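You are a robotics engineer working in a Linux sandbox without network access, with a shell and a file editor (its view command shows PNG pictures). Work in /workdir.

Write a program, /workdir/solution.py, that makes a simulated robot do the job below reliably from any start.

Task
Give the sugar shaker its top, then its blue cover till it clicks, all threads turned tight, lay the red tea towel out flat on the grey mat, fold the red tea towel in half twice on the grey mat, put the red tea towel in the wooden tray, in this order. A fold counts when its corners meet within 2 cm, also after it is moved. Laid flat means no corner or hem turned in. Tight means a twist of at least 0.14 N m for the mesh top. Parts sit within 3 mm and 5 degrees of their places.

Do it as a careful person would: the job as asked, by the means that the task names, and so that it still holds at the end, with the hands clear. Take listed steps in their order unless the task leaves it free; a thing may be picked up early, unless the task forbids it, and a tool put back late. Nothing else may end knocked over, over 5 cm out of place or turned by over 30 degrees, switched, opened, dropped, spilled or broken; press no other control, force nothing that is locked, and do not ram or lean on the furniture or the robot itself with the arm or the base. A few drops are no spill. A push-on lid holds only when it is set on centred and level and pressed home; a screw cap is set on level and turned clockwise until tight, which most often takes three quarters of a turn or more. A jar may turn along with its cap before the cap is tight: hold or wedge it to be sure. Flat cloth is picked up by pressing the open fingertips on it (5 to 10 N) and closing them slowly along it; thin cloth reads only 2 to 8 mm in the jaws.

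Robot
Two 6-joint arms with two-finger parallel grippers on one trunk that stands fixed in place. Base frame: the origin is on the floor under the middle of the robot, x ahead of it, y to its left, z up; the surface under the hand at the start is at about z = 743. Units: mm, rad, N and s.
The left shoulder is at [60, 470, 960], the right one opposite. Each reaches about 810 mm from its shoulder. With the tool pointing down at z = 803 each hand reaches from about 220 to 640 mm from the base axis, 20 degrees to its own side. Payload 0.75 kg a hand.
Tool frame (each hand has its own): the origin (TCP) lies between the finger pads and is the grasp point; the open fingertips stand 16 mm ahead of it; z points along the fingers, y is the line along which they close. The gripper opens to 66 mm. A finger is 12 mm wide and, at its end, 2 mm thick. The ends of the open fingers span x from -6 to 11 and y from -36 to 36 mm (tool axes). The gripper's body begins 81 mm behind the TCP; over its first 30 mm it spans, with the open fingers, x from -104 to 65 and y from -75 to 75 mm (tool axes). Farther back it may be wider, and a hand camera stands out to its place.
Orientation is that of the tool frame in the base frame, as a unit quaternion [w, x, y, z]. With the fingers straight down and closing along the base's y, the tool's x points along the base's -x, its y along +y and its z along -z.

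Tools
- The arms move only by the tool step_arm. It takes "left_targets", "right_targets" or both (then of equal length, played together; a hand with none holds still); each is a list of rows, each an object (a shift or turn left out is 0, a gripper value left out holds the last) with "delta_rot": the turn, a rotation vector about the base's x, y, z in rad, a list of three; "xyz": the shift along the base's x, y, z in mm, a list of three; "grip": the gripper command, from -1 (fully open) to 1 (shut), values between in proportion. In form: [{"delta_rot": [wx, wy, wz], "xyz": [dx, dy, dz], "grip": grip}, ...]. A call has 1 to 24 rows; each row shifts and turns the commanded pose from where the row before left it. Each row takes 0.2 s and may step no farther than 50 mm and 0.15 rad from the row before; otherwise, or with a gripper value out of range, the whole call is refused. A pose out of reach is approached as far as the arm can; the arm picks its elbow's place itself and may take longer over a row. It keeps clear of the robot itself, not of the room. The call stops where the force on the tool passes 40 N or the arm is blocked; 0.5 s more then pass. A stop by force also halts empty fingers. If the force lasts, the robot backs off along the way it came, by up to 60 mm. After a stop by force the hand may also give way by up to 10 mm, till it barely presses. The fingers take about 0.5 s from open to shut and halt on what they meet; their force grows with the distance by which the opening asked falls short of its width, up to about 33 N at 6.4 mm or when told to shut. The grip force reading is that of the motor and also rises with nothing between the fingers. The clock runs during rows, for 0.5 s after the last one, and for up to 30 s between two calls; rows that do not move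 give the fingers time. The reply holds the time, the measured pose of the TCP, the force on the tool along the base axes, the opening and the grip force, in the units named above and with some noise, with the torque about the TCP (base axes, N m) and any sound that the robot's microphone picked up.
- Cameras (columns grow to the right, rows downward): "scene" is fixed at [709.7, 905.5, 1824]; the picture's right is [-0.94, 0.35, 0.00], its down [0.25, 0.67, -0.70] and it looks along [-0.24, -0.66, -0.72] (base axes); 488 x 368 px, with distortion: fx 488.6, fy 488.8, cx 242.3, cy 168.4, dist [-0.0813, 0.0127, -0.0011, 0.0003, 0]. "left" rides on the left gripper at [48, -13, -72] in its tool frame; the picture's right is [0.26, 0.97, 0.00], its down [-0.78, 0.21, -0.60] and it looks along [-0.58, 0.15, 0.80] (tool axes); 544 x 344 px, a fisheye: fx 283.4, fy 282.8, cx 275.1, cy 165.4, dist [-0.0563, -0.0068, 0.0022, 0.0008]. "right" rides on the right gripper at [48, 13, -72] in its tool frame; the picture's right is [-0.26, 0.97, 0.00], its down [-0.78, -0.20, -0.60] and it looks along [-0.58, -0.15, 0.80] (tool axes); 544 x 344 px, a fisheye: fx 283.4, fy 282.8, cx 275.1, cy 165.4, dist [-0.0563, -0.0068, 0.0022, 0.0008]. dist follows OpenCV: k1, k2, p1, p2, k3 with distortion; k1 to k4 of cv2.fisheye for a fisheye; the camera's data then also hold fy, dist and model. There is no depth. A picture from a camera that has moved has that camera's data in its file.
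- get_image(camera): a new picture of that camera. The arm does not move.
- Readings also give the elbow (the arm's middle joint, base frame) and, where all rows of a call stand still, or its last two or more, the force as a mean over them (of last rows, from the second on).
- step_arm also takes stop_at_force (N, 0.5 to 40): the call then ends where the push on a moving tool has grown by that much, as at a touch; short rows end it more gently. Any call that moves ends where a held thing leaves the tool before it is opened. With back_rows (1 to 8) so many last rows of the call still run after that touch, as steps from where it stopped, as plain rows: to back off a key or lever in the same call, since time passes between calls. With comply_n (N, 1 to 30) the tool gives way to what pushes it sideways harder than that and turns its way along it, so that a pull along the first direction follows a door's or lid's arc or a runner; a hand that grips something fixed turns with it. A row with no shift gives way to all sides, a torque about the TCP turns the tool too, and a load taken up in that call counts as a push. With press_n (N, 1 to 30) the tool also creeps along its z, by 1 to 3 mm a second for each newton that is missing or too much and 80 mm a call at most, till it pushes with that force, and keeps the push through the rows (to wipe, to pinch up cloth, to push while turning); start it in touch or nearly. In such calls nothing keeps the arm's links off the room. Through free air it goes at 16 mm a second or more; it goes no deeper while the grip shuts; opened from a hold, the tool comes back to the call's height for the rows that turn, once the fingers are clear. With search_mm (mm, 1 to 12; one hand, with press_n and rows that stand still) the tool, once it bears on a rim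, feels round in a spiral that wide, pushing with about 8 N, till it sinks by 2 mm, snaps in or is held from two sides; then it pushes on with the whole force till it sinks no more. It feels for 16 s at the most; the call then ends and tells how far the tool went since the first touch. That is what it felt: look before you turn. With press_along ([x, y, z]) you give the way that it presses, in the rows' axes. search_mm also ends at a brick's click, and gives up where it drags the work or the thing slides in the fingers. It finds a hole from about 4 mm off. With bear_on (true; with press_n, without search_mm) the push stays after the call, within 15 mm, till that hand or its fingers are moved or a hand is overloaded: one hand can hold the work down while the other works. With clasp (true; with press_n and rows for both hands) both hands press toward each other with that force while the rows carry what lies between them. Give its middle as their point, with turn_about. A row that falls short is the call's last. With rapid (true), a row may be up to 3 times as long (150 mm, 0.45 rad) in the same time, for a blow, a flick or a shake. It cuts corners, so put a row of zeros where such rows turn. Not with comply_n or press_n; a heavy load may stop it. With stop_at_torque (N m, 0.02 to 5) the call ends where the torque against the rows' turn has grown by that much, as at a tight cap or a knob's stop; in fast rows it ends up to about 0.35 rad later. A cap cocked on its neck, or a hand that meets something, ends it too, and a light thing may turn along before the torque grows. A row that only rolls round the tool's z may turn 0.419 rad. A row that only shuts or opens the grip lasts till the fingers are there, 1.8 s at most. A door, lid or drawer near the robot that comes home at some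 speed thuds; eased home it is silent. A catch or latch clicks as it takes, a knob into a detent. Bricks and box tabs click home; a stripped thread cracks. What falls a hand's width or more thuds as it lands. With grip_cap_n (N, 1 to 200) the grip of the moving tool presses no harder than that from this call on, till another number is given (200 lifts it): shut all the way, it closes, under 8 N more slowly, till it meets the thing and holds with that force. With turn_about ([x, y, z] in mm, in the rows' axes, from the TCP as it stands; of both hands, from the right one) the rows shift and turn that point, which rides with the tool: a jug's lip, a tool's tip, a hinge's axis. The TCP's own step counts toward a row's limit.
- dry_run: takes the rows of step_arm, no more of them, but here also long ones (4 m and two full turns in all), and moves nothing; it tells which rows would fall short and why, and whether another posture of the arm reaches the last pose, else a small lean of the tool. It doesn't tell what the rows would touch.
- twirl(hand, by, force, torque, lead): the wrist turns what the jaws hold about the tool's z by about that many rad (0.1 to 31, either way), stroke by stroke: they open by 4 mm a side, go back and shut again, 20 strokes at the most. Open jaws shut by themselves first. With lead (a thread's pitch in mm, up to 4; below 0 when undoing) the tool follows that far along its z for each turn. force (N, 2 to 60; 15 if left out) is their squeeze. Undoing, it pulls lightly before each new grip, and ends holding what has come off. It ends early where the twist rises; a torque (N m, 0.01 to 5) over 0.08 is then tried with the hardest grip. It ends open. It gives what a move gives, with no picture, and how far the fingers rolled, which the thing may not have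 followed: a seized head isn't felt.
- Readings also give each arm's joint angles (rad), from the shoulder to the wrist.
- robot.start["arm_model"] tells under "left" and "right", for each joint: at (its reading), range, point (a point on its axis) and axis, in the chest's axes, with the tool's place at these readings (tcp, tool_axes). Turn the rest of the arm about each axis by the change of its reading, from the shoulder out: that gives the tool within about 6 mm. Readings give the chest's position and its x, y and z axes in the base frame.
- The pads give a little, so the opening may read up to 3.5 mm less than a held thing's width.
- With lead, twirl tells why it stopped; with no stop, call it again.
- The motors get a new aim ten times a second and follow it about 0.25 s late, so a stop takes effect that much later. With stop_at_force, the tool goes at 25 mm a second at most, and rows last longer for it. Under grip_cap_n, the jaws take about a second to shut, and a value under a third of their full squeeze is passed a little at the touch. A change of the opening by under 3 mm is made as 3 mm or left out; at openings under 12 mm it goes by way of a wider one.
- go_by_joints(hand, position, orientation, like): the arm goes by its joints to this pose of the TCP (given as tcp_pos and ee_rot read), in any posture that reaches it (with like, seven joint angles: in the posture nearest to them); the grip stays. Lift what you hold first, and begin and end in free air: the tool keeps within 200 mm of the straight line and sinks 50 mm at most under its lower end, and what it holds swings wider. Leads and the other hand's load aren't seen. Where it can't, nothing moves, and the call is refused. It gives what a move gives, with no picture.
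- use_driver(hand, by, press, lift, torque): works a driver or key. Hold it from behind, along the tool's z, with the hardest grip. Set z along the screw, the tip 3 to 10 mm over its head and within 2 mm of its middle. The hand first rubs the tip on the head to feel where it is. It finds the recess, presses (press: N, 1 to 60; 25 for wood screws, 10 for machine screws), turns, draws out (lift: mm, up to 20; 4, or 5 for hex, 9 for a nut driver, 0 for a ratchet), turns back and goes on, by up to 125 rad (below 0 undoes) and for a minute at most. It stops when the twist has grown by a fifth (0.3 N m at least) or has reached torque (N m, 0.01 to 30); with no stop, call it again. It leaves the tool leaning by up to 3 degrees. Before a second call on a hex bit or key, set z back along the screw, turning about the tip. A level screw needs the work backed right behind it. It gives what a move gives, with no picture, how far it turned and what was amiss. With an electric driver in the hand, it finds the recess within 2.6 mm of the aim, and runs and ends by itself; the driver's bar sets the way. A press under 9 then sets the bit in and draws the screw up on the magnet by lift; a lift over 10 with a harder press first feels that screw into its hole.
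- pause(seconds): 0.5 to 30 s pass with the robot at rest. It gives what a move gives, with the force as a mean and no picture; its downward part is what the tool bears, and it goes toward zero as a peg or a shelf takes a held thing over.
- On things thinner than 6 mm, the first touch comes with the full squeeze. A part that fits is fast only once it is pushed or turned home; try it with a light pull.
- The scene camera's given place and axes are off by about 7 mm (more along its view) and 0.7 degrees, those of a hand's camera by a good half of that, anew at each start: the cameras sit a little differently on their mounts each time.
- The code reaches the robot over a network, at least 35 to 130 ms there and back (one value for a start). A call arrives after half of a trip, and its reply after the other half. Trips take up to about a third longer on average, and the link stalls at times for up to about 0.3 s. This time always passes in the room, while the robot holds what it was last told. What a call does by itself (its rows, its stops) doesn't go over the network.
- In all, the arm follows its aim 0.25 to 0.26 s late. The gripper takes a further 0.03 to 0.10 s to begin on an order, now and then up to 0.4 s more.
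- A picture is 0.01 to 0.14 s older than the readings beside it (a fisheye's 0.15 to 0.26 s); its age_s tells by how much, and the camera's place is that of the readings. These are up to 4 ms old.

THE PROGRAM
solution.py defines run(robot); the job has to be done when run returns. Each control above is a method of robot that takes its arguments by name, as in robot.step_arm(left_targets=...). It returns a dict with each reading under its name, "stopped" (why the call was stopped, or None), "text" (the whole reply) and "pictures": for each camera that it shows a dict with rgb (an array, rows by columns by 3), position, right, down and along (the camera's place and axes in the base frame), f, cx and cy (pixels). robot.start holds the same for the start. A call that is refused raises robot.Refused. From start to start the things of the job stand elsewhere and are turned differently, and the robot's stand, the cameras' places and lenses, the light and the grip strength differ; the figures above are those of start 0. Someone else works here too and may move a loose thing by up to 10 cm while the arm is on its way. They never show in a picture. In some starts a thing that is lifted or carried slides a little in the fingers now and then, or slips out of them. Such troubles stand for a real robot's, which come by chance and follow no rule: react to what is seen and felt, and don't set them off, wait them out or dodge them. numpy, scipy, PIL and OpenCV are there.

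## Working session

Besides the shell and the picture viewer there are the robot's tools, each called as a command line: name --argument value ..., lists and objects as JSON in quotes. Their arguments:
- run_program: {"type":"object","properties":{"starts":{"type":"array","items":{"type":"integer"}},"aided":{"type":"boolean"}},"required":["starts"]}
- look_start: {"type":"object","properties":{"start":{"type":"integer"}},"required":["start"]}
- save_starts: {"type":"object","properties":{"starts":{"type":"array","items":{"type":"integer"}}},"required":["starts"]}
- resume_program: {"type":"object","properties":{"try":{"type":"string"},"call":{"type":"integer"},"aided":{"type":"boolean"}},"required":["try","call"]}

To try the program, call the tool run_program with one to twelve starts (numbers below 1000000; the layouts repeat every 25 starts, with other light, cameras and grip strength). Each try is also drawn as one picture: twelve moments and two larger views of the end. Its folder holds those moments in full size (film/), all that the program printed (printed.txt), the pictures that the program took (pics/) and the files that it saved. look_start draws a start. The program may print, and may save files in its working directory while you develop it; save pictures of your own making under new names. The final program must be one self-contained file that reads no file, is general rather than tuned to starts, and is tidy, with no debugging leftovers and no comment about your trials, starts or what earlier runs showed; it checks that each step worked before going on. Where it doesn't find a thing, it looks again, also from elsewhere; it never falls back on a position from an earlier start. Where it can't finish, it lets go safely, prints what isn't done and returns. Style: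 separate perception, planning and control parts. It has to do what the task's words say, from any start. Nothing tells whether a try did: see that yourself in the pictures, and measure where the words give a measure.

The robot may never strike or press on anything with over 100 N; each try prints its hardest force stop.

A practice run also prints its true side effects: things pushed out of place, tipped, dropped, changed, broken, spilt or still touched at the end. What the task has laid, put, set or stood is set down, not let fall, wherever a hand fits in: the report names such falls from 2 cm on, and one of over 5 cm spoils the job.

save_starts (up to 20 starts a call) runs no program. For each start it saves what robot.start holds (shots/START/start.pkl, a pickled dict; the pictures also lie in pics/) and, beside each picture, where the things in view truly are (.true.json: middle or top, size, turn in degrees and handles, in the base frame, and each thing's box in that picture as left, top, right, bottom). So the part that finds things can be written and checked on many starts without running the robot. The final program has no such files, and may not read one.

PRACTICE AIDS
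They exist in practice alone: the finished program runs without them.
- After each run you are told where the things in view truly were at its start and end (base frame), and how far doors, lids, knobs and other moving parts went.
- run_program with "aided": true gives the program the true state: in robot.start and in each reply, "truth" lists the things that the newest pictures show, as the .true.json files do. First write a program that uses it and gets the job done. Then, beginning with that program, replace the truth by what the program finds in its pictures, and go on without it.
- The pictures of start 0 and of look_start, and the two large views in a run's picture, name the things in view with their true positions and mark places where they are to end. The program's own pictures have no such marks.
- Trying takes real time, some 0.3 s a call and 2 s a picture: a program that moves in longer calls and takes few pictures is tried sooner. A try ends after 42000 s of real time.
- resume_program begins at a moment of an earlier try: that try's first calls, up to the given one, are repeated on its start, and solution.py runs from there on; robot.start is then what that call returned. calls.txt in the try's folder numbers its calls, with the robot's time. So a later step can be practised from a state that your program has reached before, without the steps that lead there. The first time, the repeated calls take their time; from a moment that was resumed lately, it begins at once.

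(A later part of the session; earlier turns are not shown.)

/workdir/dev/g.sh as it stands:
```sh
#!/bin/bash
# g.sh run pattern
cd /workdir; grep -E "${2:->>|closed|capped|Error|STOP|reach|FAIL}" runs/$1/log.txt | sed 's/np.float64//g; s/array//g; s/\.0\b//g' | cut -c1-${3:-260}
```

View /workdir/view/a.png

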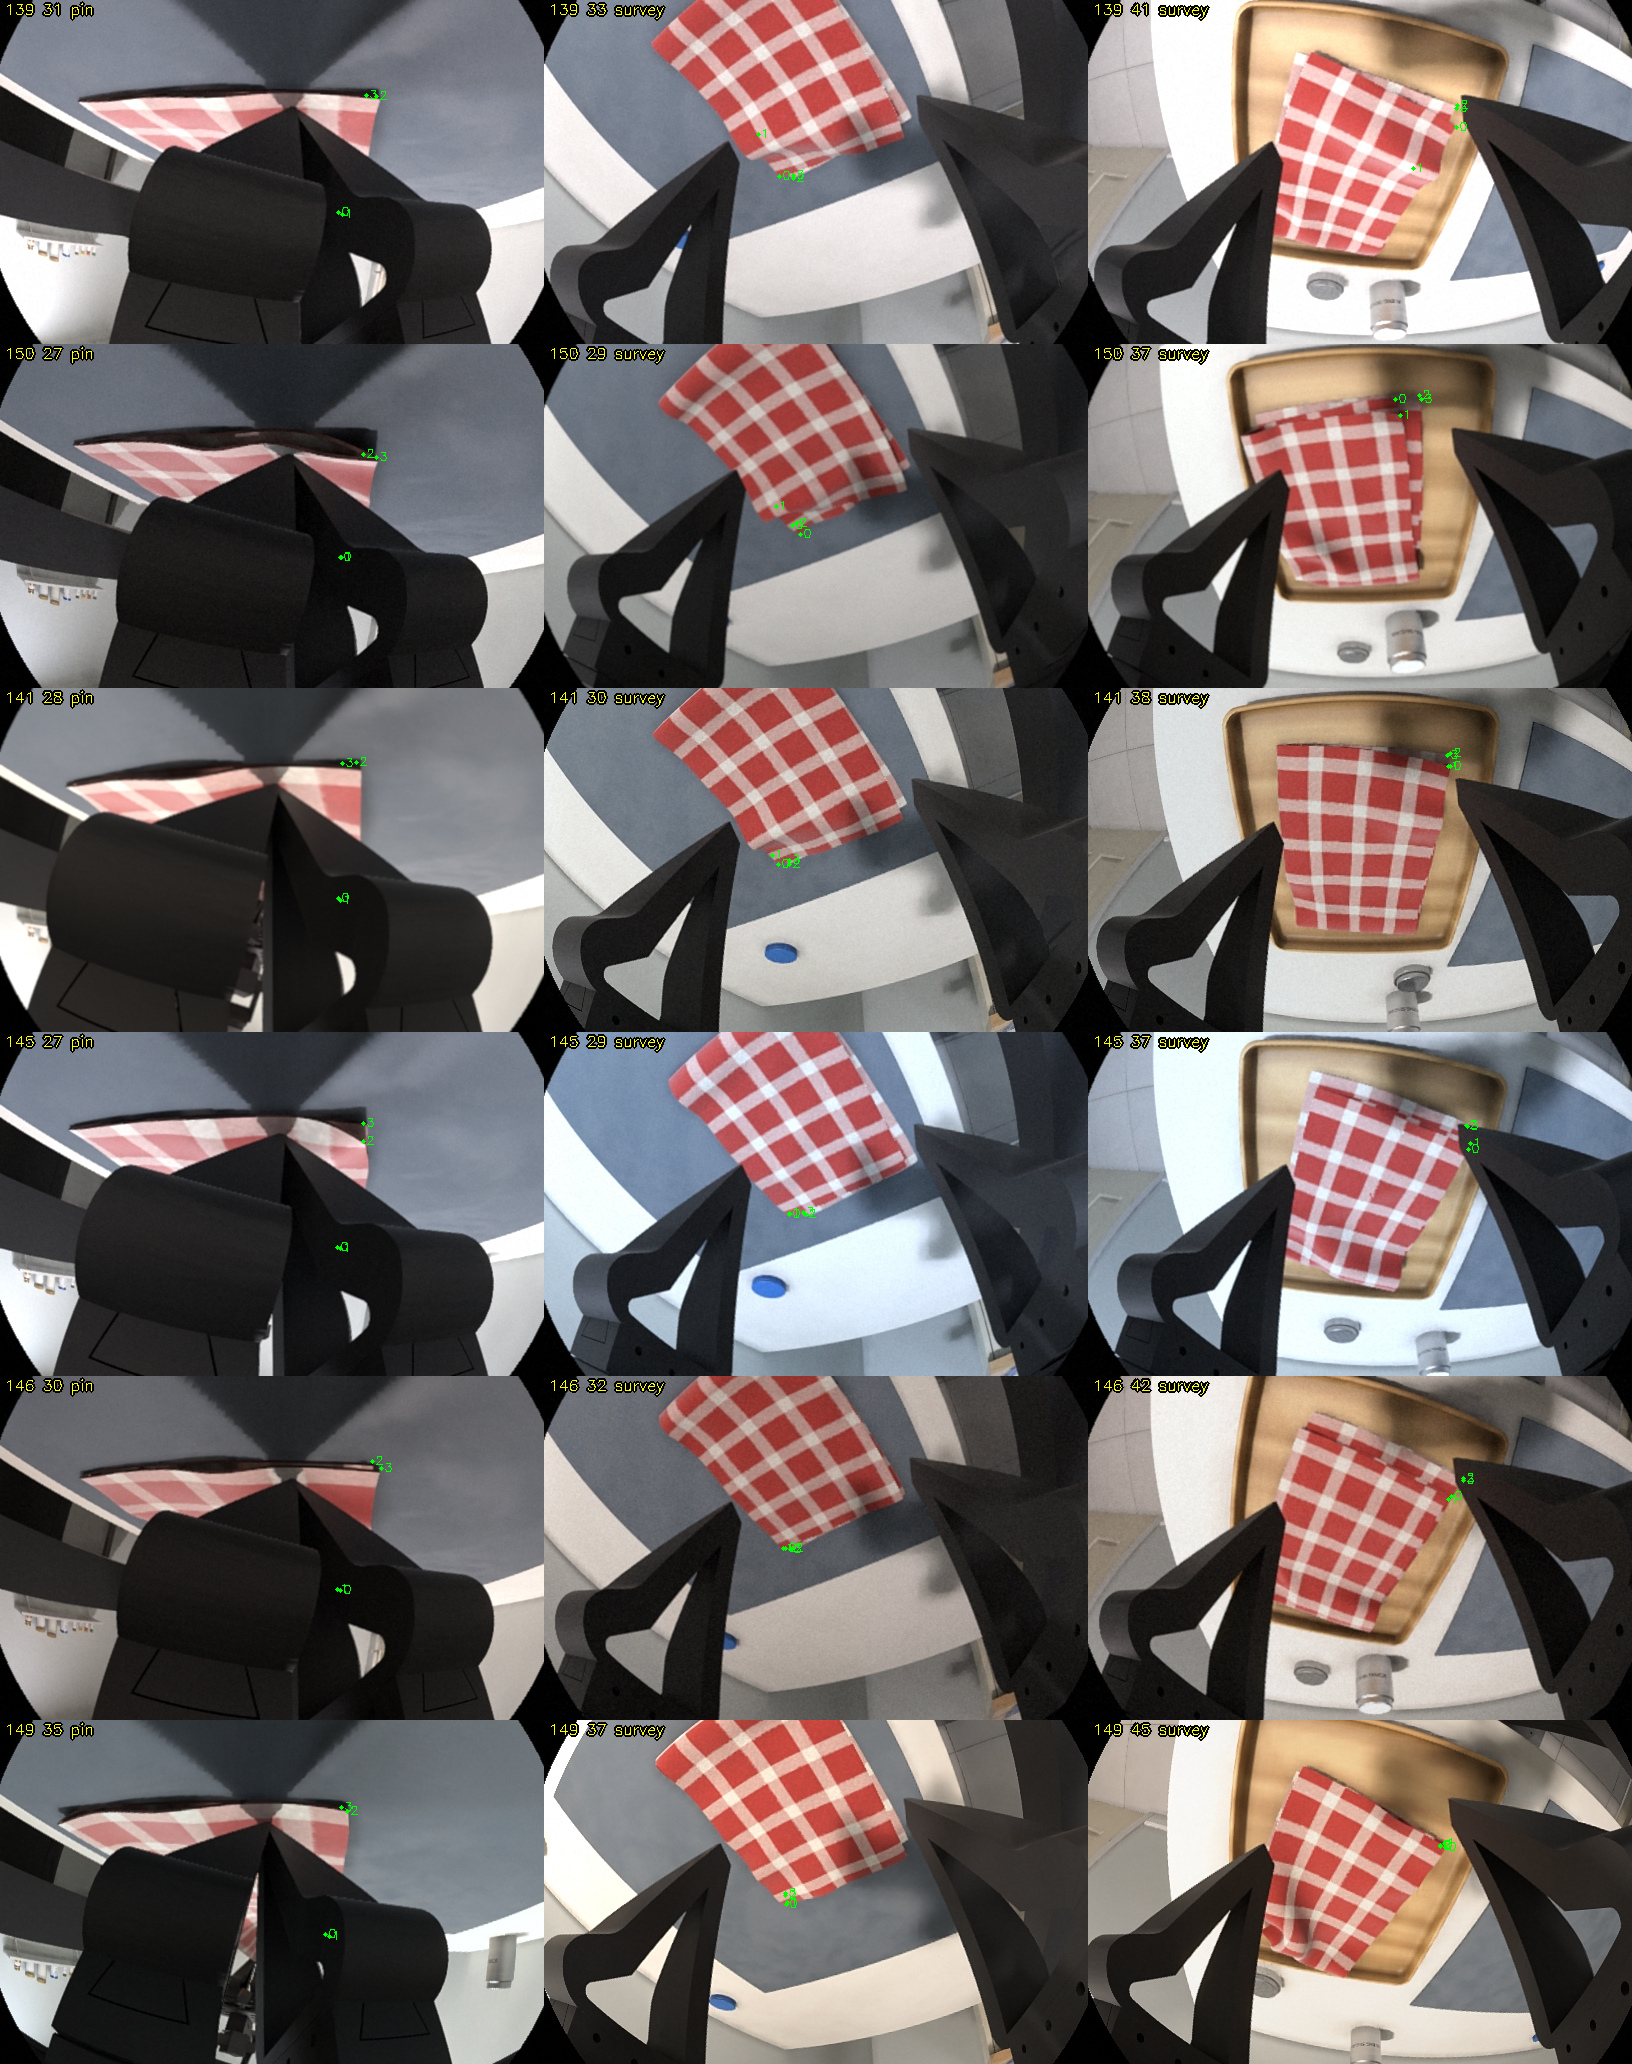

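```bash
cd /workdir/dev && ls -lt --time-style=+%d_%H:%M *.py | awk '{print $6,$7}' | head -60 | tr '\n' ';'; echo; grep -n -E "\(-25, ?1[0-9]+|\(45, ?[0-9]+" *.py src_v*/74* | cut -c1-260 | head -40; ls ../runs | sed 's/_.*//' | uniq -c | tr '\n' ';'
```

```text
03_22:36 offstat.py;03_22:08 k16.py;03_22:08 ed.py;03_22:07 v40.py;03_22:07 facestat.py;03_22:06 traystat.py;03_21:43 k15.py;03_21:43 z4.py;03_21:11 z3.py;03_21:11 lib.py;03_21:11 harness.py;03_17:32 full.py;03_17:31 x9.py;03_17:31 hooks2.py;03_16:15 z2.py;03_16:15 hooks.py;03_16:13 ears3.py;03_16:13 ears2.py;03_16:12 ears.py;03_16:00 z1.py;03_15:15 k14.py;03_14:56 w.py;03_14:47 trx.py;03_14:08 k4.py;03_14:08 y1.py;03_14:03 y.py;03_13:13 k13.py;03_12:38 q2.py;03_12:35 q1.py;03_11:37 k9.py;03_11:37 x8.py;03_11:35 f1.py;03_10:54 k12.py;03_10:51 k11.py;03_10:51 x7.py;03_10:48 k10.py;03_09:59 x6.py;03_09:57 k8.py;03_09:48 k7.py;03_09:47 tops.py;03_09:30 k6.py;03_09:10 k5.py;03_09:06 x5.py;03_09:04 k3.py;03_09:04 kin.py;03_08:57 cz.py;03_08:51 p6.py;03_08:36 s5.py;03_08:36 sh.py;03_08:31 p4.py;03_08:29 p7.py;03_08:25 p5.py;03_08:25 pv2.py;03_08:24 pv.py;03_08:13 names.py;03_08:11 p2.py;03_08:06 p3.py;03_08:05 p1.py;03_08:01 s4.py;03_07:41 s3.py;
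g3.py:10:    path = [st(y0 - np.sqrt(L * L - z * z) - d, z, t) for z, d, t in ((183, 0, 0), (170, 8, 0.1), (150, 16, 0.2), (120, 22, 0.3), (80, 28, 0.5), (45, 34, 0.7))]
s3.py:8:    rig.move(through({h: shifted(arm.pose, 90 * UP)}, over(45, 50 * at_height(axes[:, 0], 0) * -1)), rest=3); state(rig, 'aside', h)
w.py:5:def SWING(): return (((-90, 60), (-88, 135), (-60, 140), (-25, 130)), ((10, 115), (45, 105)), ((65, 85), (77, 48)))
src_v7/74_fold.py:14:SWING = (((-90, 60, -3), (-88, 135, -3), (-60, 140, -3), (-25, 130, -3)),
src_v7/74_fold.py:15:         ((10, 115, -3), (45, 105, -3), (65, 85, 4), (77, 48, 10)))
src_v8/74_fold.py:13:SWING = (((-90, 60, -3), (-88, 135, -3), (-60, 140, -3), (-25, 130, -3)),
src_v8/74_fold.py:14:         ((10, 115, -3), (45, 105, -3), (65, 85, 4), (77, 48, 10)))
      1 003;      3 004;      6 005;      2 006;      6 007;      8 008;      8 009;      1 010;      1 011;      1 012;      1 013;      1 014;      1 015;      1 016;      1 017;      1 018;      1 019;      1 020;      1 021;      1 022;      3 023;      1 024;      2 025;      1 026;      1 027;      2 028;      1 029;      1 030;      1 031;      3 032;      3 033;      8 034;      8 035;      8 036;      8 037;      1 038;     12 039;     12 040;     12 041;      1 042;      1 043;      1 044;      1 045;      1 046;      1 047;      1 048;      1 049;      1 050;      1 051;      1 052;      1 053;      1 054;      1 055;      1 056;     12 057;      1 058;      1 059;     12 060;     10 061;     12 062;     12 063;
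```

```bash
cd /workdir/dev && cat w.py y.py | cut -c1-220 | head -120; for r in 044 046 048 050 052 054 056; do echo == $r; ./g.sh ${r}_* '>>' 200 | head -6; done
```

```text
def state(rig, tag, *cams):
    snap(rig, tag, *(cams or ('scene',)))
    t = thing('red tea towel')
    note('>>', tag, cs(), sides(), 'top', t['top_z'], 'open', t['lies_open'], {h[0]: (a.opening, a.tip.astype(int).tolist()) for h, a in rig.arms.items() if a.opening < 30})
def SWING(): return (((-90, 60), (-88, 135), (-60, 140), (-25, 130)), ((10, 115), (45, 105)), ((65, 85), (77, 48)))
_carry = carry_cloth
def carry_cloth(rig, goals, holding, **k):
    who = sys._getframe(1).f_code.co_name
    _carry(rig, goals, holding, **k)
    if who in ('fold_across', 'put_in_tray'): state(rig, who, *WATCH)
WATCH = ('scene', 'right')
_release = release_crease
def release_crease(rig, hand, outward):
    state(rig, 'down', hand); _release(rig, hand, outward); state(rig, 'released', hand)
hook('shovel_corner', lambda r, rig, *a: state(rig, 'shovel', 'right'))
def true_corners():
    c = corners(); return {(e, h): Corner(c[named_corners()[('far' if e > 0 else 'near', h)]][:2], None, 0) for e in (1, -1) for h in HANDS}
def RIDGE_HEIGHT(): return 8
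def CREASE_TILT(): return 0
def state(rig, tag, *cams):
    snap(rig, tag, *(cams or ('scene',)))
    t = thing('red tea towel')
    note('>>', tag, cs(), sides(), 'top', t['top_z'], 'open', t['lies_open'], {h[0]: (a.opening, a.tip.astype(int).tolist()) for h, a in rig.arms.items() if a.opening < 30})
def xy(p): return np.array(p[:2], float)
def push_pinch(rig, arm, edge, inward, opening, azimuth=None, force=8.0, outside=4.0):
    inward = np.r_[inward[:2], 0]
    point = at_height(edge, MAT_Z + 2) + (opening / 2 - outside) * inward
    pose = pinch_pose(arm, point, heading(inward)) if azimuth is None else tip_pose(point, tool_pose(np.zeros(3), azimuth))
    pinch(rig, {arm.hand: pose}, opening, force, shifts={arm.hand: opening / 2 * inward})
def zigzag(rig, opening, release):
    R = rig.arms['right']; retire(rig, ['left']); c = corners()
    r, l = xy(c[:2].mean(0)), xy(c[2:].mean(0))
    if r[1] > l[1]: r, l = l, r
    along = unit(l - r); near = np.array([-along[1], along[0]])
    rise(rig, ['right'], 860.0)
    rig.move({'right': [tool_pose(at_height(r + 68 * near, 860), a) for a in (1.0, 2.0, heading(near))]})
    push_pinch(rig, R, r + 68 * near, along, opening, heading(near))
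    state(rig, 'pinched', 'right')
    place = mat_frame(rig.calibration.mat) @ frame([-175 + 45, -150, 0]); reach = 410 - opening + 4; top = reach - 205
    def st(x, h, y=0.0, tilt=0.0, az=0.0): return {'right': place @ tip_pose([x, y, h], frame(np.zeros(3), turn(az * UP) @ turn(tilt * LEFT)) @ facing('right', np.zeros(3), 0.0))}
    def t(x, h, **k):
        for tilt in np.arange(0, 1.3, 0.1):
            s = st(x, h, tilt=-tilt, **k)
            if R.reaches(s['right']): return s
        raise Failure(f'reach {x} {h}')
    carry_cloth(rig, through({'right': shifted(R.pose, [0, 15, 100])}, t(20, 260, az=1.2), t(-10, 340, az=0.5), t(-85, 350)), ['right'], speed=150.0, rest=3)
    state(rig, 'hung')
    carry_cloth(rig, through(t(-88, 260), t(0, 260), t(150, 260), t(225, 150)), ['right'], speed=130.0, rest=2)
    state(rig, 'half', 'scene', 'right')
    carry_cloth(rig, through(t(205 - top * 0.3, top * 0.93), t(205 - top * 0.62, top * 0.7)), ['right'], speed=100.0, rest=2)
    state(rig, 'back', 'scene', 'right')
    c = carry(inverse(place), corners()); free = c[np.argsort(c[:, 2])[:2]].mean(0); note('>> free', free)
    x, y = free[0] + opening - 4, free[1] + 68
    carry_cloth(rig, through(t(x + 15, 55, y=y), t(x, 20, y=y)), ['right'], speed=80.0)
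    rig.settle(t(x, 6, y=y), tolerance=2.5, speed=60.0)
    state(rig, 'down', 'right')
    release(rig, R, -place[:3, 0], opening)
def release(rig, arm, outward, opening):
    slide_fingers(rig, {arm.hand: opening / 2 * outward}, 4.0, opening + 4, 2.0, 8)
    state(rig, 'opened', arm.hand)
    rig.move(lifted(rig, [arm.hand], 80.0), speed=120.0, rest=2)
    state(rig, 'released', arm.hand)
def tilted(inward, tilt, azimuth=None):
    inward = np.r_[inward[:2], 0]
    if azimuth is None:
        azimuth = heading(inward) + np.pi / 2
        if np.cos(azimuth) < 0: azimuth += np.pi
    return frame(np.zeros(3), turn(tilt * np.cross(inward, UP))) @ tool_pose(np.zeros(3), azimuth)
def scoop(rig, jobs, opening=40.0, force=5.0, depth=25.0):
    """jobs: hand -> (edge point, inward, tilt)"""
    poses = {h: finger_pose(at_height(xy(e) - 10 * i[:2], MAT_Z + 1), tilted(i, t), opening) for h, (e, i, t) in jobs.items()}
    hands = list(jobs)
    rig.move({h: shifted(p, 50 * UP) for h, p in poses.items()}, grip=grip_for(opening))
    rig.settle({h: shifted(p, 12 * UP) for h, p in poses.items()}, tolerance=2.5, speed=120.0)
    rig.move(poses, speed=60.0)
    rig.hold_still(hands, [None] * 3, press_n=force, press_along=DOWN)
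    state(rig, 'ready', *hands)
    slide_fingers(rig, {h: (depth + 10) * np.r_[j[1][:2], 0] for h, j in jobs.items()}, opening, opening, force, 8)
    state(rig, 'slid', *hands)
    shifts = {h: -opening / 2 * np.sign(p[2, 1]) * p[:3, 1] for h, p in poses.items()}
    rig.send({h: [{'xyz': (s / 6).tolist(), 'grip': grip_for(o)} for o in np.linspace(opening, 0, 7)[1:]] + [{'xyz': [0, 0, 0]}] * 3 for h, s in shifts.items()})
    state(rig, 'closed', *hands)
def zip_ridge(rig, opening, insets, first=4.0, jaw=34.0, height=5.0, width=None):
    R = rig.arms['right']; retire(rig, ['left']); c = corners()
    r, l = xy(c[:2].mean(0)), xy(c[2:].mean(0))
    if r[1] > l[1]: r, l = l, r
    along = unit(l - r); near = np.array([-along[1], along[0]])
    cloth = ClothMap(look_down(rig, {'right': (r + l) / 2 + 100 * near}, 200.0))
    rel = cloth.outline - (r + l) / 2; edge = np.median((rel @ near)[(abs(rel @ along) < 35) & (rel @ near > 60)])
    crease = (r + l) / 2 + edge * near; note('>> width', edge)
    pinch(rig, {'right': pinch_pose(R, crease - first * near, heading(along))}, opening, 8.0)
    state(rig, 'zip', 'right')
    axes, floor = R.pose, R.tip[2]
    for inset in insets:
        rig.move({'right': shifted(R.pose, 10 * UP)}, speed=60.0)
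        rig.hold_still(['right'], [grip_for(jaw)])
        rig.settle({'right': R.leaned(at_height(crease - inset * near, floor + height), axes)}, tolerance=2.5, speed=60.0)
        state(rig, 'zip', 'right')
        rig.hold_still(['right'], [SHUT, None])
        state(rig, 'zip', 'right')
def lay_standing(rig, arm, place, finish, least_lean=0.0):
    def station(x, height, tilt=0.0): return {arm.hand: crosswise(arm, place, [x, 0.0, height], tilt, least_lean)}
    carry_cloth(rig, through(station(BEFORE_TABLE, 218.0), station(BEFORE_TABLE, 105.0), station(-70.0, 68.0),
                             station(finish - 40, 45.0), station(finish - 8, 22.0)), [arm.hand], speed=130.0)
    rig.settle(station(finish, 4.0), tolerance=3.0, speed=60.0)
    state(rig, 'down', 'right')
    rig.hold_still([arm.hand], [grip_for(24.0)])
    rig.move(station(finish, 70.0), speed=80.0, rest=2)
    state(rig, 'released', 'right')
def strip_frame():
    c = corners(); r, l = xy(c[:2].mean(0)), xy(c[2:].mean(0))
    if r[1] > l[1]: r, l = l, r
    along = unit(l - r); near = np.array([-along[1], along[0]])
    return frame(at_height(r + 68 * near, MAT_Z), turn((heading(along) - np.pi / 2) * UP))
def classic(rig, opening=44.0):
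    R = rig.arms['right']; retire(rig, ['left']); place = strip_frame(); along = place[:3, 1]
    push_pinch(rig, R, place[:3, 3], along, opening)
    state(rig, 'pinched', 'right')
    axes = R.pose; flap = opening - 4
    def st(s, h, x=0.0): return {'right': tip_pose(carry(place, [x, s, h]), axes)}
== 044
[2 217s] >> start [[447, -246, 744], [446, -245, 746], [455, 165, 745], [453, 167, 744]] [2, 411, 3, 414] top 752 open 0.51 {}
[9 224s] >> ready [[447, -246, 744], [446, -245, 746], [455, 165, 745], [453, 167, 744]] [2, 411, 3, 414] top 752 open 0.51 {}
[13 228s] >> slid [[443, -235, 744], [444, -231, 747], [450, 153, 745], [449, 155, 744]] [5, 385, 2, 391] top 764 open 0.46 {}
[17 232s] >> closed [[436, -242, 746], [434, -248, 751], [453, 154, 746], [448, 154, 744]] [8, 403, 5, 397] top 763 open 0.46 {'l': (9.5, [393, 136, 749]), 'r': (3.3, [387, -208, 753])}
[20 234s] >> lifted [[431, -231, 810], [433, -234, 829], [428, 145, 783], [453, 156, 744]] [19, 382, 48, 395] top 835 open 0.43 {'l': (8.8, [391, 120, 818]), 'r': (3.3, [386, -194, 828])}
== 046
[2 217s] >> start [[447, -246, 744], [446, -245, 746], [455, 165, 745], [453, 167, 744]] [2, 411, 3, 414] top 752 open 0.51 {}
[12 232s] >> < pinch aim [([ 379, -226,  745])] lean [0] r:w2.9 tip[ 382 -204  746] c0@46
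[13 232s] >> pinched [[414, -236, 753], [417, -232, 760], [456, 162, 745], [455, 165, 744]] [9, 398, 3, 405] top 772 open 0.47 {'r': (2.9, [382, -204, 746])}
[16 235s] >> drawn [[409, -381, 884], [411, -379, 888], [453, -34, 745], [451, -31, 744]] [5, 376, 4, 380] top 897 open 0.41 {'r': (2.9, [374, -349, 878])}
[16 235s] >> free [ 69.2 213.    1.5]
[19 239s] >> over [[417, -169, 844], [416, -168, 846], [453, -34, 745], [451, -31, 744]] [2, 172, 4, 174] top 860 open 0.28 {'r': (2.9, [381, -137, 834])}
== 048
[2 217s] >> start [[447, -246, 744], [446, -245, 746], [455, 165, 745], [453, 167, 744]] [2, 411, 3, 414] top 752 open 0.51 {}
[6 222s] >> corner [ 316.9 -243.2  745. ] Corner(tip=([ 308.8, -234.5]), inward=([0.8, 0.6]), bluntness=(4.342960846752565))
[15 237s] >> < pinch aim [([ 324, -218,  745])] lean [0.35] r:w11.2 tip[ 344 -218  748] c1@110
[16 237s] >> pinched [[454, -242, 744], [452, -242, 746], [455, 165, 745], [453, 167, 744]] [3, 408, 3, 410] top 765 open 0.49 {'r': (11.2, [344, -218, 748])}
[16 237s] >> held [-34.6  24.8   5.4]
[18 239s] >> drawn [[457, -287, 744], [451, -290, 746], [441, 121, 745], [440, 123, 744]] [7, 412, 2, 412] top 779 open 0.49 {'r': (11, [343, -274, 763])}
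== 050
[2 278s] >> start [[294, -133, 744], [299, -129, 744], [291, -129, 749], [291, -135, 745]] [6, 9, 7, 4] top 760 open 0.26 {}
[8 285s] >> ready [[294, -133, 744], [299, -129, 744], [291, -129, 749], [291, -135, 745]] [6, 9, 7, 4] top 760 open 0.26 {}
[11 289s] >> half [[295, -134, 744], [300, -129, 744], [294, -130, 749], [292, -135, 745]] [7, 8, 7, 3] top 760 open 0.26 {'r': (18.7, [492, -239, 747])}
[15 293s] >> closed [[298, -133, 744], [304, -129, 744], [298, -130, 749], [296, -135, 745]] [7, 8, 7, 3] top 764 open 0.25 {'r': (4.2, [483, -235, 745])}
[17 295s] >> lifted [[324, -131, 744], [330, -127, 744], [324, -128, 749], [322, -133, 745]] [7, 8, 7, 3] top 792 open 0.25 {'r': (4.2, [499, -244, 778])}
[20 298s] >> hung [[387, -276, 777], [395, -276, 777], [380, -271, 785], [382, -274, 778]] [8, 18, 8, 5] top 1010 open 0.09 {'r': (4.2, [352, -304, 996])}
== 052
[2 278s] >> start [[294, -133, 744], [299, -129, 744], [291, -129, 749], [291, -135, 745]] [6, 9, 7, 4] top 760 open 0.26 {}
[9 287s] >> ready [[294, -133, 744], [299, -129, 744], [291, -129, 749], [291, -135, 745]] [6, 9, 7, 4] top 760 open 0.26 {}
[12 290s] >> half [[294, -133, 744], [299, -129, 744], [292, -129, 749], [291, -135, 745]] [6, 9, 7, 4] top 760 open 0.26 {'r': (18.5, [489, -239, 746])}
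[16 294s] >> closed [[296, -134, 744], [301, -129, 744], [296, -130, 749], [294, -136, 745]] [7, 7, 7, 3] top 766 open 0.25 {'r': (4.6, [480, -234, 745])}
[18 298s] >> hung [[377, -128, 770], [384, -134, 770], [372, -112, 776], [374, -132, 770]] [9, 26, 21, 5] top 1005 open 0.09 {'r': (4.4, [372, -175, 991])}
[21 302s] >> before [[216, -252, 704], [253, -263, 752], [215, -230, 710], [213, -255, 705]] [62, 66, 26, 4] top 934 open 0.1 {'r': (4.4, [229, -309, 921])}
== 054
[2 185s] >> start [[287, -243, 746], [566, -247, 744], [574, 160, 744], [301, 167, 754]] [279, 408, 273, 411] top 754 open 0.99 {}
[12 212s] >> < pinch aim [([437, 150, 745]), ([ 427, -232,  745])] lean [0, 0.5] l:w2.4 tip[442 147 746] c3@117 r:w2.2 tip[ 431 -232  749] c1@121
[16 220s] >> down [[442, -319, 741], [447, -316, 744], [452, 95, 746], [451, 94, 744]] [7, 412, 2, 414] top 765 open 0.49 {'l': (2.4, [328, 81, 751]), 'r': (2.2, [323, -299, 751])}
[20 224s] >> released [[442, -319, 741], [447, -316, 744], [453, 95, 746], [451, 94, 744]] [7, 412, 3, 414] top 764 open 0.5 {'l': (14.3, [302, 81, 819]), 'r': (2.2, [323, -299, 751])}
[31 239s] >> fold_across [[393, -229, 753], [419, -221, 759], [456, 92, 745], [454, 92, 744]] [28, 317, 2, 328] top 879 open 0.34 {'l': (0, [426, 78, 750]), 'r': (2.4, [419, -174, 866])}
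[35 243s] >> fold_across [[498, -65, 744], [489, -60, 744], [456, 92, 745], [454, 92, 744]] [10, 157, 2, 165] top 852 open 0.31 {'l': (0, [426, 78, 750]), 'r': (2.4, [430, -18, 840])}
== 056
[2 185s] >> start [[287, -243, 746], [566, -247, 744], [574, 160, 744], [301, 167, 754]] [279, 408, 273, 411] top 754 open 0.99 {}
[12 212s] >> < pinch aim [([437, 150, 745]), ([ 427, -232,  745])] lean [0, 0.5] l:w2.4 tip[442 147 746] c3@117 r:w2.2 tip[ 431 -232  749] c1@122
[16 220s] >> down [[442, -319, 741], [448, -315, 744], [452, 97, 746], [452, 95, 744]] [8, 413, 3, 415] top 767 open 0.5 {'l': (2.4, [328, 81, 753]), 'r': (2.2, [324, -298, 751])}
[20 224s] >> released [[442, -319, 741], [448, -315, 744], [452, 97, 746], [451, 95, 744]] [8, 413, 3, 415] top 763 open 0.51 {'l': (14.3, [303, 81, 820]), 'r': (2.2, [324, -298, 751])}
[32 240s] >> fold_across [[399, -226, 749], [401, -219, 755], [454, 94, 746], [453, 92, 744]] [9, 319, 3, 324] top 878 open 0.36 {'l': (0, [426, 81, 750]), 'r': (2.2, [419, -173, 865])}
[36 244s] >> fold_across [[501, -53, 744], [489, -51, 744], [454, 94, 746], [453, 92, 744]] [12, 151, 3, 154] top 854 open 0.33 {'l': (0, [426, 81, 750]), 'r': (2.2, [430, -19, 840])}
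```

```bash
cd /workdir/dev && for r in 053 054 055 056; do echo == $r; ./g.sh $(basename ../runs/${r}_*) '>>' 210 | tail -n +4 | head -16; done; cat ../src/60_setup.py
```

```text
== 053
[20 224s] >> released [[442, -319, 741], [446, -315, 744], [454, 96, 746], [453, 95, 744]] [6, 412, 2, 415] top 763 open 0.51 {'l': (14.3, [304, 82, 821]), 'r': (2.2, [322, -301, 750])}
[26 232s] >> fold_across [[309, -250, 750], [325, -260, 755], [456, 93, 746], [454, 93, 744]] [20, 378, 3, 374] top 891 open 0.37 {'l': (14.3, [336, 598, 1009]), 'r': (2.2, [329, -238, 877])}
[30 236s] >> fold_across [[406, -224, 751], [437, -215, 765], [456, 94, 746], [454, 93, 744]] [35, 311, 3, 322] top 884 open 0.35 {'l': (14.3, [336, 598, 1009]), 'r': (2, [423, -176, 870])}
[34 239s] >> fold_across [[523, -100, 744], [511, -88, 744], [456, 93, 746], [454, 93, 744]] [17, 190, 3, 206] top 814 open 0.35 {'l': (14.3, [336, 598, 1009]), 'r': (2, [455, -13, 799])}
[38 242s] >> fold_across [[489, 54, 745], [479, 56, 744], [431, 117, 746], [431, 116, 744]] [10, 77, 2, 85] top 773 open 0.32 {'l': (14.3, [336, 598, 1009]), 'r': (2, [364, 68, 755])}
[41 246s] >> down [[453, 93, 745], [444, 93, 744], [384, 142, 746], [384, 140, 744]] [9, 78, 3, 84] top 772 open 0.32 {'l': (14.3, [336, 598, 1009]), 'r': (2, [329, 79, 754])}
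[45 249s] >> released [[454, 93, 745], [444, 93, 745], [384, 142, 746], [384, 140, 744]] [10, 78, 3, 85] top 765 open 0.32 {'l': (14.3, [336, 598, 1009]), 'r': (14.1, [303, 80, 823])}
[51 254s] >> packet [[454, 93, 745], [444, 93, 745], [384, 142, 746], [384, 140, 744]] [10, 78, 3, 85] top 765 open 0.32 {'l': (14.3, [336, 598, 1009])}
[66 275s] >> shovel [[453, 100, 745], [444, 100, 745], [380, 143, 746], [380, 142, 744]] [9, 77, 2, 85] top 766 open 0.3 {'l': (14.3, [337, 598, 1008]), 'r': (4, [348, -72, 745])}
[66 275s] >> < shovel_corner None
[70 280s] >> put_in_tray [[386, -212, 746], [378, -213, 746], [306, -186, 746], [306, -187, 744]] [8, 77, 2, 85] top 836 open 0.28 {'l': (14.3, [337, 598, 1008]), 'r': (3.7, [326, -391, 823])}
[74 284s] >> put_in_tray [[363, -341, 774], [361, -344, 769], [291, -366, 748], [291, -363, 746]] [6, 76, 4, 80] top 776 open 0.3 {'l': (14.3, [337, 598, 1008]), 'r': (3.7, [465, -517, 764])}
[76 285s] >> down [[364, -347, 765], [362, -347, 758], [292, -380, 748], [293, -377, 746]] [7, 78, 4, 79] top 767 open 0.31 {'l': (14.3, [337, 598, 1008]), 'r': (4.2, [479, -520, 755])}
[80 289s] >> released [[364, -347, 764], [362, -347, 757], [292, -380, 748], [293, -377, 746]] [7, 77, 4, 79] top 768 open 0.31 {'l': (14.3, [337, 598, 1008]), 'r': (16.3, [498, -537, 823])}
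[86 294s] >> tray [[364, -347, 764], [362, -347, 757], [292, -380, 748], [293, -377, 746]] [7, 77, 4, 79] top 768 open 0.31 {'l': (14.3, [337, 598, 1008])}
== 054
[20 224s] >> released [[442, -319, 741], [447, -316, 744], [453, 95, 746], [451, 94, 744]] [7, 412, 3, 414] top 764 open 0.5 {'l': (14.3, [302, 81, 819]), 'r': (2.2, [323, -299, 751])}
[31 239s] >> fold_across [[393, -229, 753], [419, -221, 759], [456, 92, 745], [454, 92, 744]] [28, 317, 2, 328] top 879 open 0.34 {'l': (0, [426, 78, 750]), 'r': (2.4, [419, -174, 866])}
[35 243s] >> fold_across [[498, -65, 744], [489, -60, 744], [456, 92, 745], [454, 92, 744]] [10, 157, 2, 165] top 852 open 0.31 {'l': (0, [426, 78, 750]), 'r': (2.4, [430, -18, 840])}
[39 246s] >> fold_across [[475, 57, 744], [458, 51, 750], [456, 92, 746], [454, 92, 744]] [19, 41, 3, 41] top 798 open 0.27 {'l': (0, [426, 78, 750]), 'r': (2.4, [354, 67, 784])}
[43 251s] >> down [[450, 86, 749], [438, 81, 748], [453, 97, 746], [453, 95, 744]] [13, 22, 3, 11] top 765 open 0.26 {'l': (0, [427, 167, 846]), 'r': (2.2, [328, 79, 751])}
[47 254s] >> released [[449, 86, 748], [437, 81, 748], [453, 97, 746], [452, 95, 744]] [13, 23, 3, 10] top 761 open 0.26 {'l': (0, [427, 167, 846]), 'r': (14.3, [304, 79, 819])}
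[55 264s] >> packet [[449, 86, 748], [437, 81, 748], [453, 97, 746], [452, 95, 744]] [13, 23, 3, 10] top 761 open 0.26 {'l': (0, [339, 599, 1006])}
[68 282s] >> shovel [[447, 87, 749], [438, 83, 748], [453, 101, 746], [452, 99, 744]] [10, 24, 3, 14] top 762 open 0.26 {'l': (0, [339, 599, 1006]), 'r': (4.6, [343, -82, 746])}
[68 282s] >> < shovel_corner None
[72 287s] >> put_in_tray [[376, -216, 749], [371, -218, 748], [378, -194, 746], [378, -195, 744]] [5, 25, 2, 22] top 833 open 0.24 {'l': (0, [339, 599, 1006]), 'r': (4.4, [326, -391, 824])}
[76 292s] >> put_in_tray [[376, -337, 784], [375, -337, 781], [363, -319, 782], [364, -315, 774]] [3, 22, 9, 27] top 784 open 0.27 {'l': (0, [339, 599, 1006]), 'r': (3.7, [463, -516, 766])}
[78 293s] >> down [[372, -346, 775], [371, -346, 772], [359, -335, 781], [359, -330, 777]] [3, 19, 6, 21] top 781 open 0.27 {'l': (0, [339, 599, 1006]), 'r': (4, [479, -519, 753])}
[82 297s] >> released [[372, -346, 775], [371, -346, 773], [359, -335, 781], [359, -330, 777]] [2, 18, 6, 21] top 781 open 0.27 {'l': (0, [339, 599, 1006]), 'r': (15.8, [497, -536, 821])}
[88 302s] >> tray [[372, -346, 775], [371, -346, 773], [359, -335, 781], [359, -330, 777]] [2, 18, 6, 21] top 781 open 0.27 {'l': (0, [339, 599, 1006])}
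== 055
[22 222s] >> released [[442, -320, 741], [446, -316, 744], [452, 95, 746], [451, 94, 744]] [6, 412, 2, 415] top 762 open 0.5 {'l': (14.7, [302, 80, 820]), 'r': (2.4, [322, -300, 750])}
[32 236s] >> fold_across [[405, -227, 747], [405, -219, 755], [454, 91, 746], [452, 91, 744]] [11, 315, 3, 323] top 878 open 0.35 {'l': (0, [424, 80, 750]), 'r': (2.4, [418, -175, 865])}
[36 240s] >> fold_across [[502, -41, 744], [489, -51, 744], [454, 91, 746], [452, 91, 744]] [16, 148, 3, 142] top 855 open 0.33 {'l': (0, [424, 80, 750]), 'r': (2.4, [430, -20, 843])}
[40 242s] >> fold_across [[477, 58, 747], [468, 62, 746], [454, 91, 746], [452, 91, 744]] [10, 32, 3, 42] top 797 open 0.28 {'l': (0, [424, 80, 750]), 'r': (2.4, [358, 65, 783])}
[44 247s] >> down [[454, 83, 753], [450, 81, 749], [449, 98, 746], [448, 97, 744]] [6, 17, 2, 18] top 767 open 0.27 {'l': (0, [425, 148, 804]), 'r': (2.4, [328, 76, 753])}
[48 251s] >> released [[453, 83, 753], [450, 81, 749], [449, 98, 746], [448, 97, 744]] [5, 17, 2, 17] top 763 open 0.27 {'l': (0, [425, 148, 804]), 'r': (14.5, [304, 78, 822])}
[56 262s] >> packet [[453, 83, 753], [450, 81, 749], [449, 98, 746], [448, 97, 744]] [5, 17, 2, 17] top 763 open 0.27 {'l': (0, [337, 598, 1006])}
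[70 282s] >> shovel [[452, 87, 752], [451, 87, 750], [447, 105, 746], [447, 103, 744]] [2, 19, 3, 19] top 767 open 0.25 {'l': (0, [337, 599, 1006]), 'r': (3.7, [349, -77, 745])}
[70 282s] >> < shovel_corner None
[74 287s] >> put_in_tray [[391, -317, 769], [389, -316, 764], [388, -297, 746], [388, -297, 744]] [5, 26, 2, 32] top 830 open 0.23 {'l': (0, [337, 599, 1006]), 'r': (3.5, [300, -476, 819])}
[78 292s] >> put_in_tray [[359, -361, 754], [358, -362, 751], [337, -352, 748], [336, -351, 746]] [3, 23, 2, 26] top 777 open 0.26 {'l': (0, [337, 599, 1006]), 'r': (3.5, [470, -527, 766])}
[80 293s] >> down [[351, -358, 754], [350, -359, 751], [328, -352, 748], [327, -351, 746]] [3, 23, 2, 26] top 765 open 0.26 {'l': (0, [337, 599, 1006]), 'r': (3.5, [482, -515, 754])}
[84 297s] >> released [[351, -358, 754], [350, -359, 751], [327, -352, 748], [327, -351, 746]] [3, 24, 2, 26] top 763 open 0.27 {'l': (0, [337, 599, 1006]), 'r': (15.6, [500, -532, 824])}
[90 302s] >> tray [[351, -358, 754], [350, -359, 751], [327, -352, 748], [327, -351, 746]] [3, 24, 2, 26] top 763 open 0.27 {'l': (0, [338, 599, 1006])}
== 056
[20 224s] >> released [[442, -319, 741], [448, -315, 744], [452, 97, 746], [451, 95, 744]] [8, 413, 3, 415] top 763 open 0.51 {'l': (14.3, [303, 81, 820]), 'r': (2.2, [324, -298, 751])}
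[32 240s] >> fold_across [[399, -226, 749], [401, -219, 755], [454, 94, 746], [453, 92, 744]] [9, 319, 3, 324] top 878 open 0.36 {'l': (0, [426, 81, 750]), 'r': (2.2, [419, -173, 865])}
[36 244s] >> fold_across [[501, -53, 744], [489, -51, 744], [454, 94, 746], [453, 92, 744]] [12, 151, 3, 154] top 854 open 0.33 {'l': (0, [426, 81, 750]), 'r': (2.2, [430, -19, 840])}
[40 247s] >> fold_across [[489, 54, 744], [479, 39, 744], [454, 94, 747], [453, 92, 744]] [18, 60, 4, 52] top 804 open 0.29 {'l': (0, [426, 81, 750]), 'r': (2.2, [372, 77, 789])}
[43 251s] >> down [[454, 99, 750], [454, 91, 748], [450, 100, 746], [451, 98, 744]] [8, 10, 3, 7] top 767 open 0.28 {'l': (0, [428, 150, 804]), 'r': (2.2, [329, 92, 752])}
[47 254s] >> released [[453, 99, 750], [453, 91, 748], [449, 101, 746], [449, 98, 744]] [8, 11, 4, 7] top 758 open 0.28 {'l': (0, [428, 150, 804]), 'r': (14.3, [302, 94, 821])}
[55 265s] >> packet [[453, 99, 750], [453, 91, 748], [449, 101, 746], [449, 98, 744]] [8, 11, 4, 7] top 758 open 0.28 {'l': (0, [337, 599, 1008])}
[68 288s] >> shovel [[448, 95, 751], [451, 92, 749], [447, 102, 746], [447, 99, 744]] [5, 11, 4, 8] top 766 open 0.25 {'l': (0, [337, 599, 1007]), 'r': (3.3, [345, -76, 746])}
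[68 288s] >> < shovel_corner None
[72 294s] >> put_in_tray [[326, -303, 757], [326, -302, 755], [323, -292, 745], [326, -293, 744]] [2, 14, 3, 16] top 825 open 0.22 {'l': (0, [337, 599, 1007]), 'r': (3.1, [292, -487, 818])}
[76 298s] >> put_in_tray [[303, -417, 753], [302, -416, 751], [290, -415, 748], [290, -412, 746]] [2, 12, 4, 16] top 774 open 0.25 {'l': (0, [337, 599, 1007]), 'r': (3.1, [470, -530, 768])}
[78 300s] >> down [[307, -419, 753], [306, -418, 751], [294, -418, 748], [293, -416, 746]] [2, 12, 3, 16] top 768 open 0.25 {'l': (0, [337, 599, 1007]), 'r': (3.3, [480, -517, 754])}
[82 303s] >> released [[337, -418, 753], [336, -417, 752], [324, -415, 748], [324, -413, 746]] [2, 13, 3, 16] top 830 open 0.24 {'l': (0, [337, 599, 1007]), 'r': (15.4, [500, -532, 821])}
[88 308s] >> tray [[362, -419, 753], [361, -418, 751], [349, -414, 748], [349, -411, 746]] [2, 13, 4, 16] top 784 open 0.25 {'l': (0, [337, 599, 1008])}

# ======================================================================================
# Planning: getting ready
# ======================================================================================

TRAVEL_Z = 960.0
CAMERA_LEAN = 0.64


def rest_pose(hand):
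    return tool_pose([340.0, SIDE[hand] * 600.0, 1020.0], SIDE[hand] * 0.3)


def viewing_pose(rig, hand, eye, target, azimuth):
    """The tool pose that puts its camera at the eye, aimed at the target, with the fingers toward the azimuth."""
    along = unit(np.asarray(target, float) - eye)
    right = unit(np.cross(level_direction(azimuth), along))
    camera = frame(eye, np.array([right, np.cross(along, right), along]).T)
    return camera @ inverse(rig.calibration.seats[hand])


def facing(hand, tip, lean, inward=np.pi / 2):
    """A pose in which the hand points from its own side toward the other hand's."""
    return tip_pose(tip, tool_pose(np.zeros(3), -SIDE[hand] * inward, lean))


def nearest_hand(rig, point):
    return min(HANDS, key=lambda hand: rig.arms[hand].distance(point))


def overlooking(rig, hand, target, height, swing=0.0, ahead=0.3):
    """A pose for a picture of a place on the table; the camera aims past it by a share of its height."""
    arm = rig.arms[hand]
    azimuth = arm.bearing(target) + swing
    target = at_height(target, MAT_Z)
    for setback in (0.35, 0.6, 0.9, 1.3):
        eye = target + height * (UP - setback * level_direction(azimuth))
        pose = viewing_pose(rig, hand, eye, target + ahead * height * level_direction(azimuth), azimuth)
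        if arm.reaches(pose):
            break
    return pose


def look_down(rig, targets, height, swing=0.0, ahead=0.3):
    """Pictures from above of one place for each hand."""
    rig.move({hand: overlooking(rig, hand, target, height, swing, ahead) for hand, target in targets.items()},
             grip=OPEN, rest=3)
    return [rig.look(hand) for hand in targets]


def look_twice(rig, hand, target, height):
    """Two pictures of one place that make up for what the fingers hide."""
    return [look_down(rig, {hand: target}, height, swing, ahead)[0] for swing, ahead in ((-0.4, 0.1), (0.4, 0.4))]


def rise(rig, hands, z=TRAVEL_Z - 40):
    """Lifts hands to a height, drawing them back where the reach asks, and unwinds their wrists."""
    lifts = {}
    for hand in hands:
        arm = rig.arms[hand]
        lift = shifted(arm.pose, UP * max(z - arm.position[2], 0))
        while arm.chain.solve(lift, arm.joints)[1] > 0.5 and arm.distance(lift[:3, 3]) > 500:
            lift = shifted(lift, -15 * level_direction(arm.bearing(lift[:3, 3])))
        lifts[hand] = lift
    if any(pose_gap(lifts[hand], rig.arms[hand].pose)[0] > 5 for hand in hands):
        rig.move(lifts, speed=200.0)
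    for hand in hands:
        if abs(rig.arms[hand].joints[5]) > 1.6 and abs(rig.arms[hand].joints[3]) < 0.8:
            rig.roll(hand, -rig.arms[hand].joints[5])


def retire(rig, hands):
    """Lifts hands and takes them out to their sides, in the usual posture."""
    hands = [hand for hand in hands if pose_gap(rig.arms[hand].pose, rest_pose(hand))[0] > 25]
    if hands:
        rise(rig, hands)
        rig.move({hand: rest_pose(hand) for hand in hands}, speed=240.0)
    for hand in hands:
        if abs(rig.arms[hand].joints[3]) > 1.5 or pose_gap(rig.arms[hand].pose, rest_pose(hand))[1] > 0.3:
            rig.untangle(hand, rest_pose(hand))


def calibrate(rig):
    """Finds the mat and calibrates the arms and cameras on it."""
    calibration = rig.calibration
    retire(rig, HANDS)
    shots = [rig.shot("scene")]
    calibration.mat = find_mat([shots[0][1]])
    if calibration.mat is None:
        rig.move({hand: tool_pose([330.0, SIDE[hand] * 260.0, 1080.0], -SIDE[hand] * 1.1) for hand in HANDS}, rest=2)
        calibration.mat = find_mat([rig.shot(hand)[1] for hand in HANDS])
    if calibration.mat is None:
        raise Failure("the grey mat was not found")
    centre = at_height(calibration.mat, MAT_Z)
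    stations = [(0, 330, 330, 0.0), (-170, 290, 250, 0.5), (-220, 170, 330, 0.0), (-150, 170, 210, -0.5),
                (-70, 210, 320, -0.6), (-40, 240, 200, 0.0), (20, 300, 250, 0.4)]
    for x, y, z, twist in stations:
        goals = {}
        for hand in HANDS:
            eye = centre + [x, SIDE[hand] * (y + 20), z]
            target = centre + [0.2 * x, 0.2 * SIDE[hand] * y, 0]
            goals[hand] = viewing_pose(rig, hand, eye, target, heading(target - eye) + SIDE[hand] * twist)
        rig.move(goals, speed=240.0, rest=3)
        shots += [rig.shot(hand) for hand in HANDS]
    agreeing = np.array(calibration.fit(shots))
    if min(np.median(agreeing[1::2]), np.median(agreeing[2::2])) < 20:
        raise Failure("the hand cameras could not be calibrated on the mat")
```

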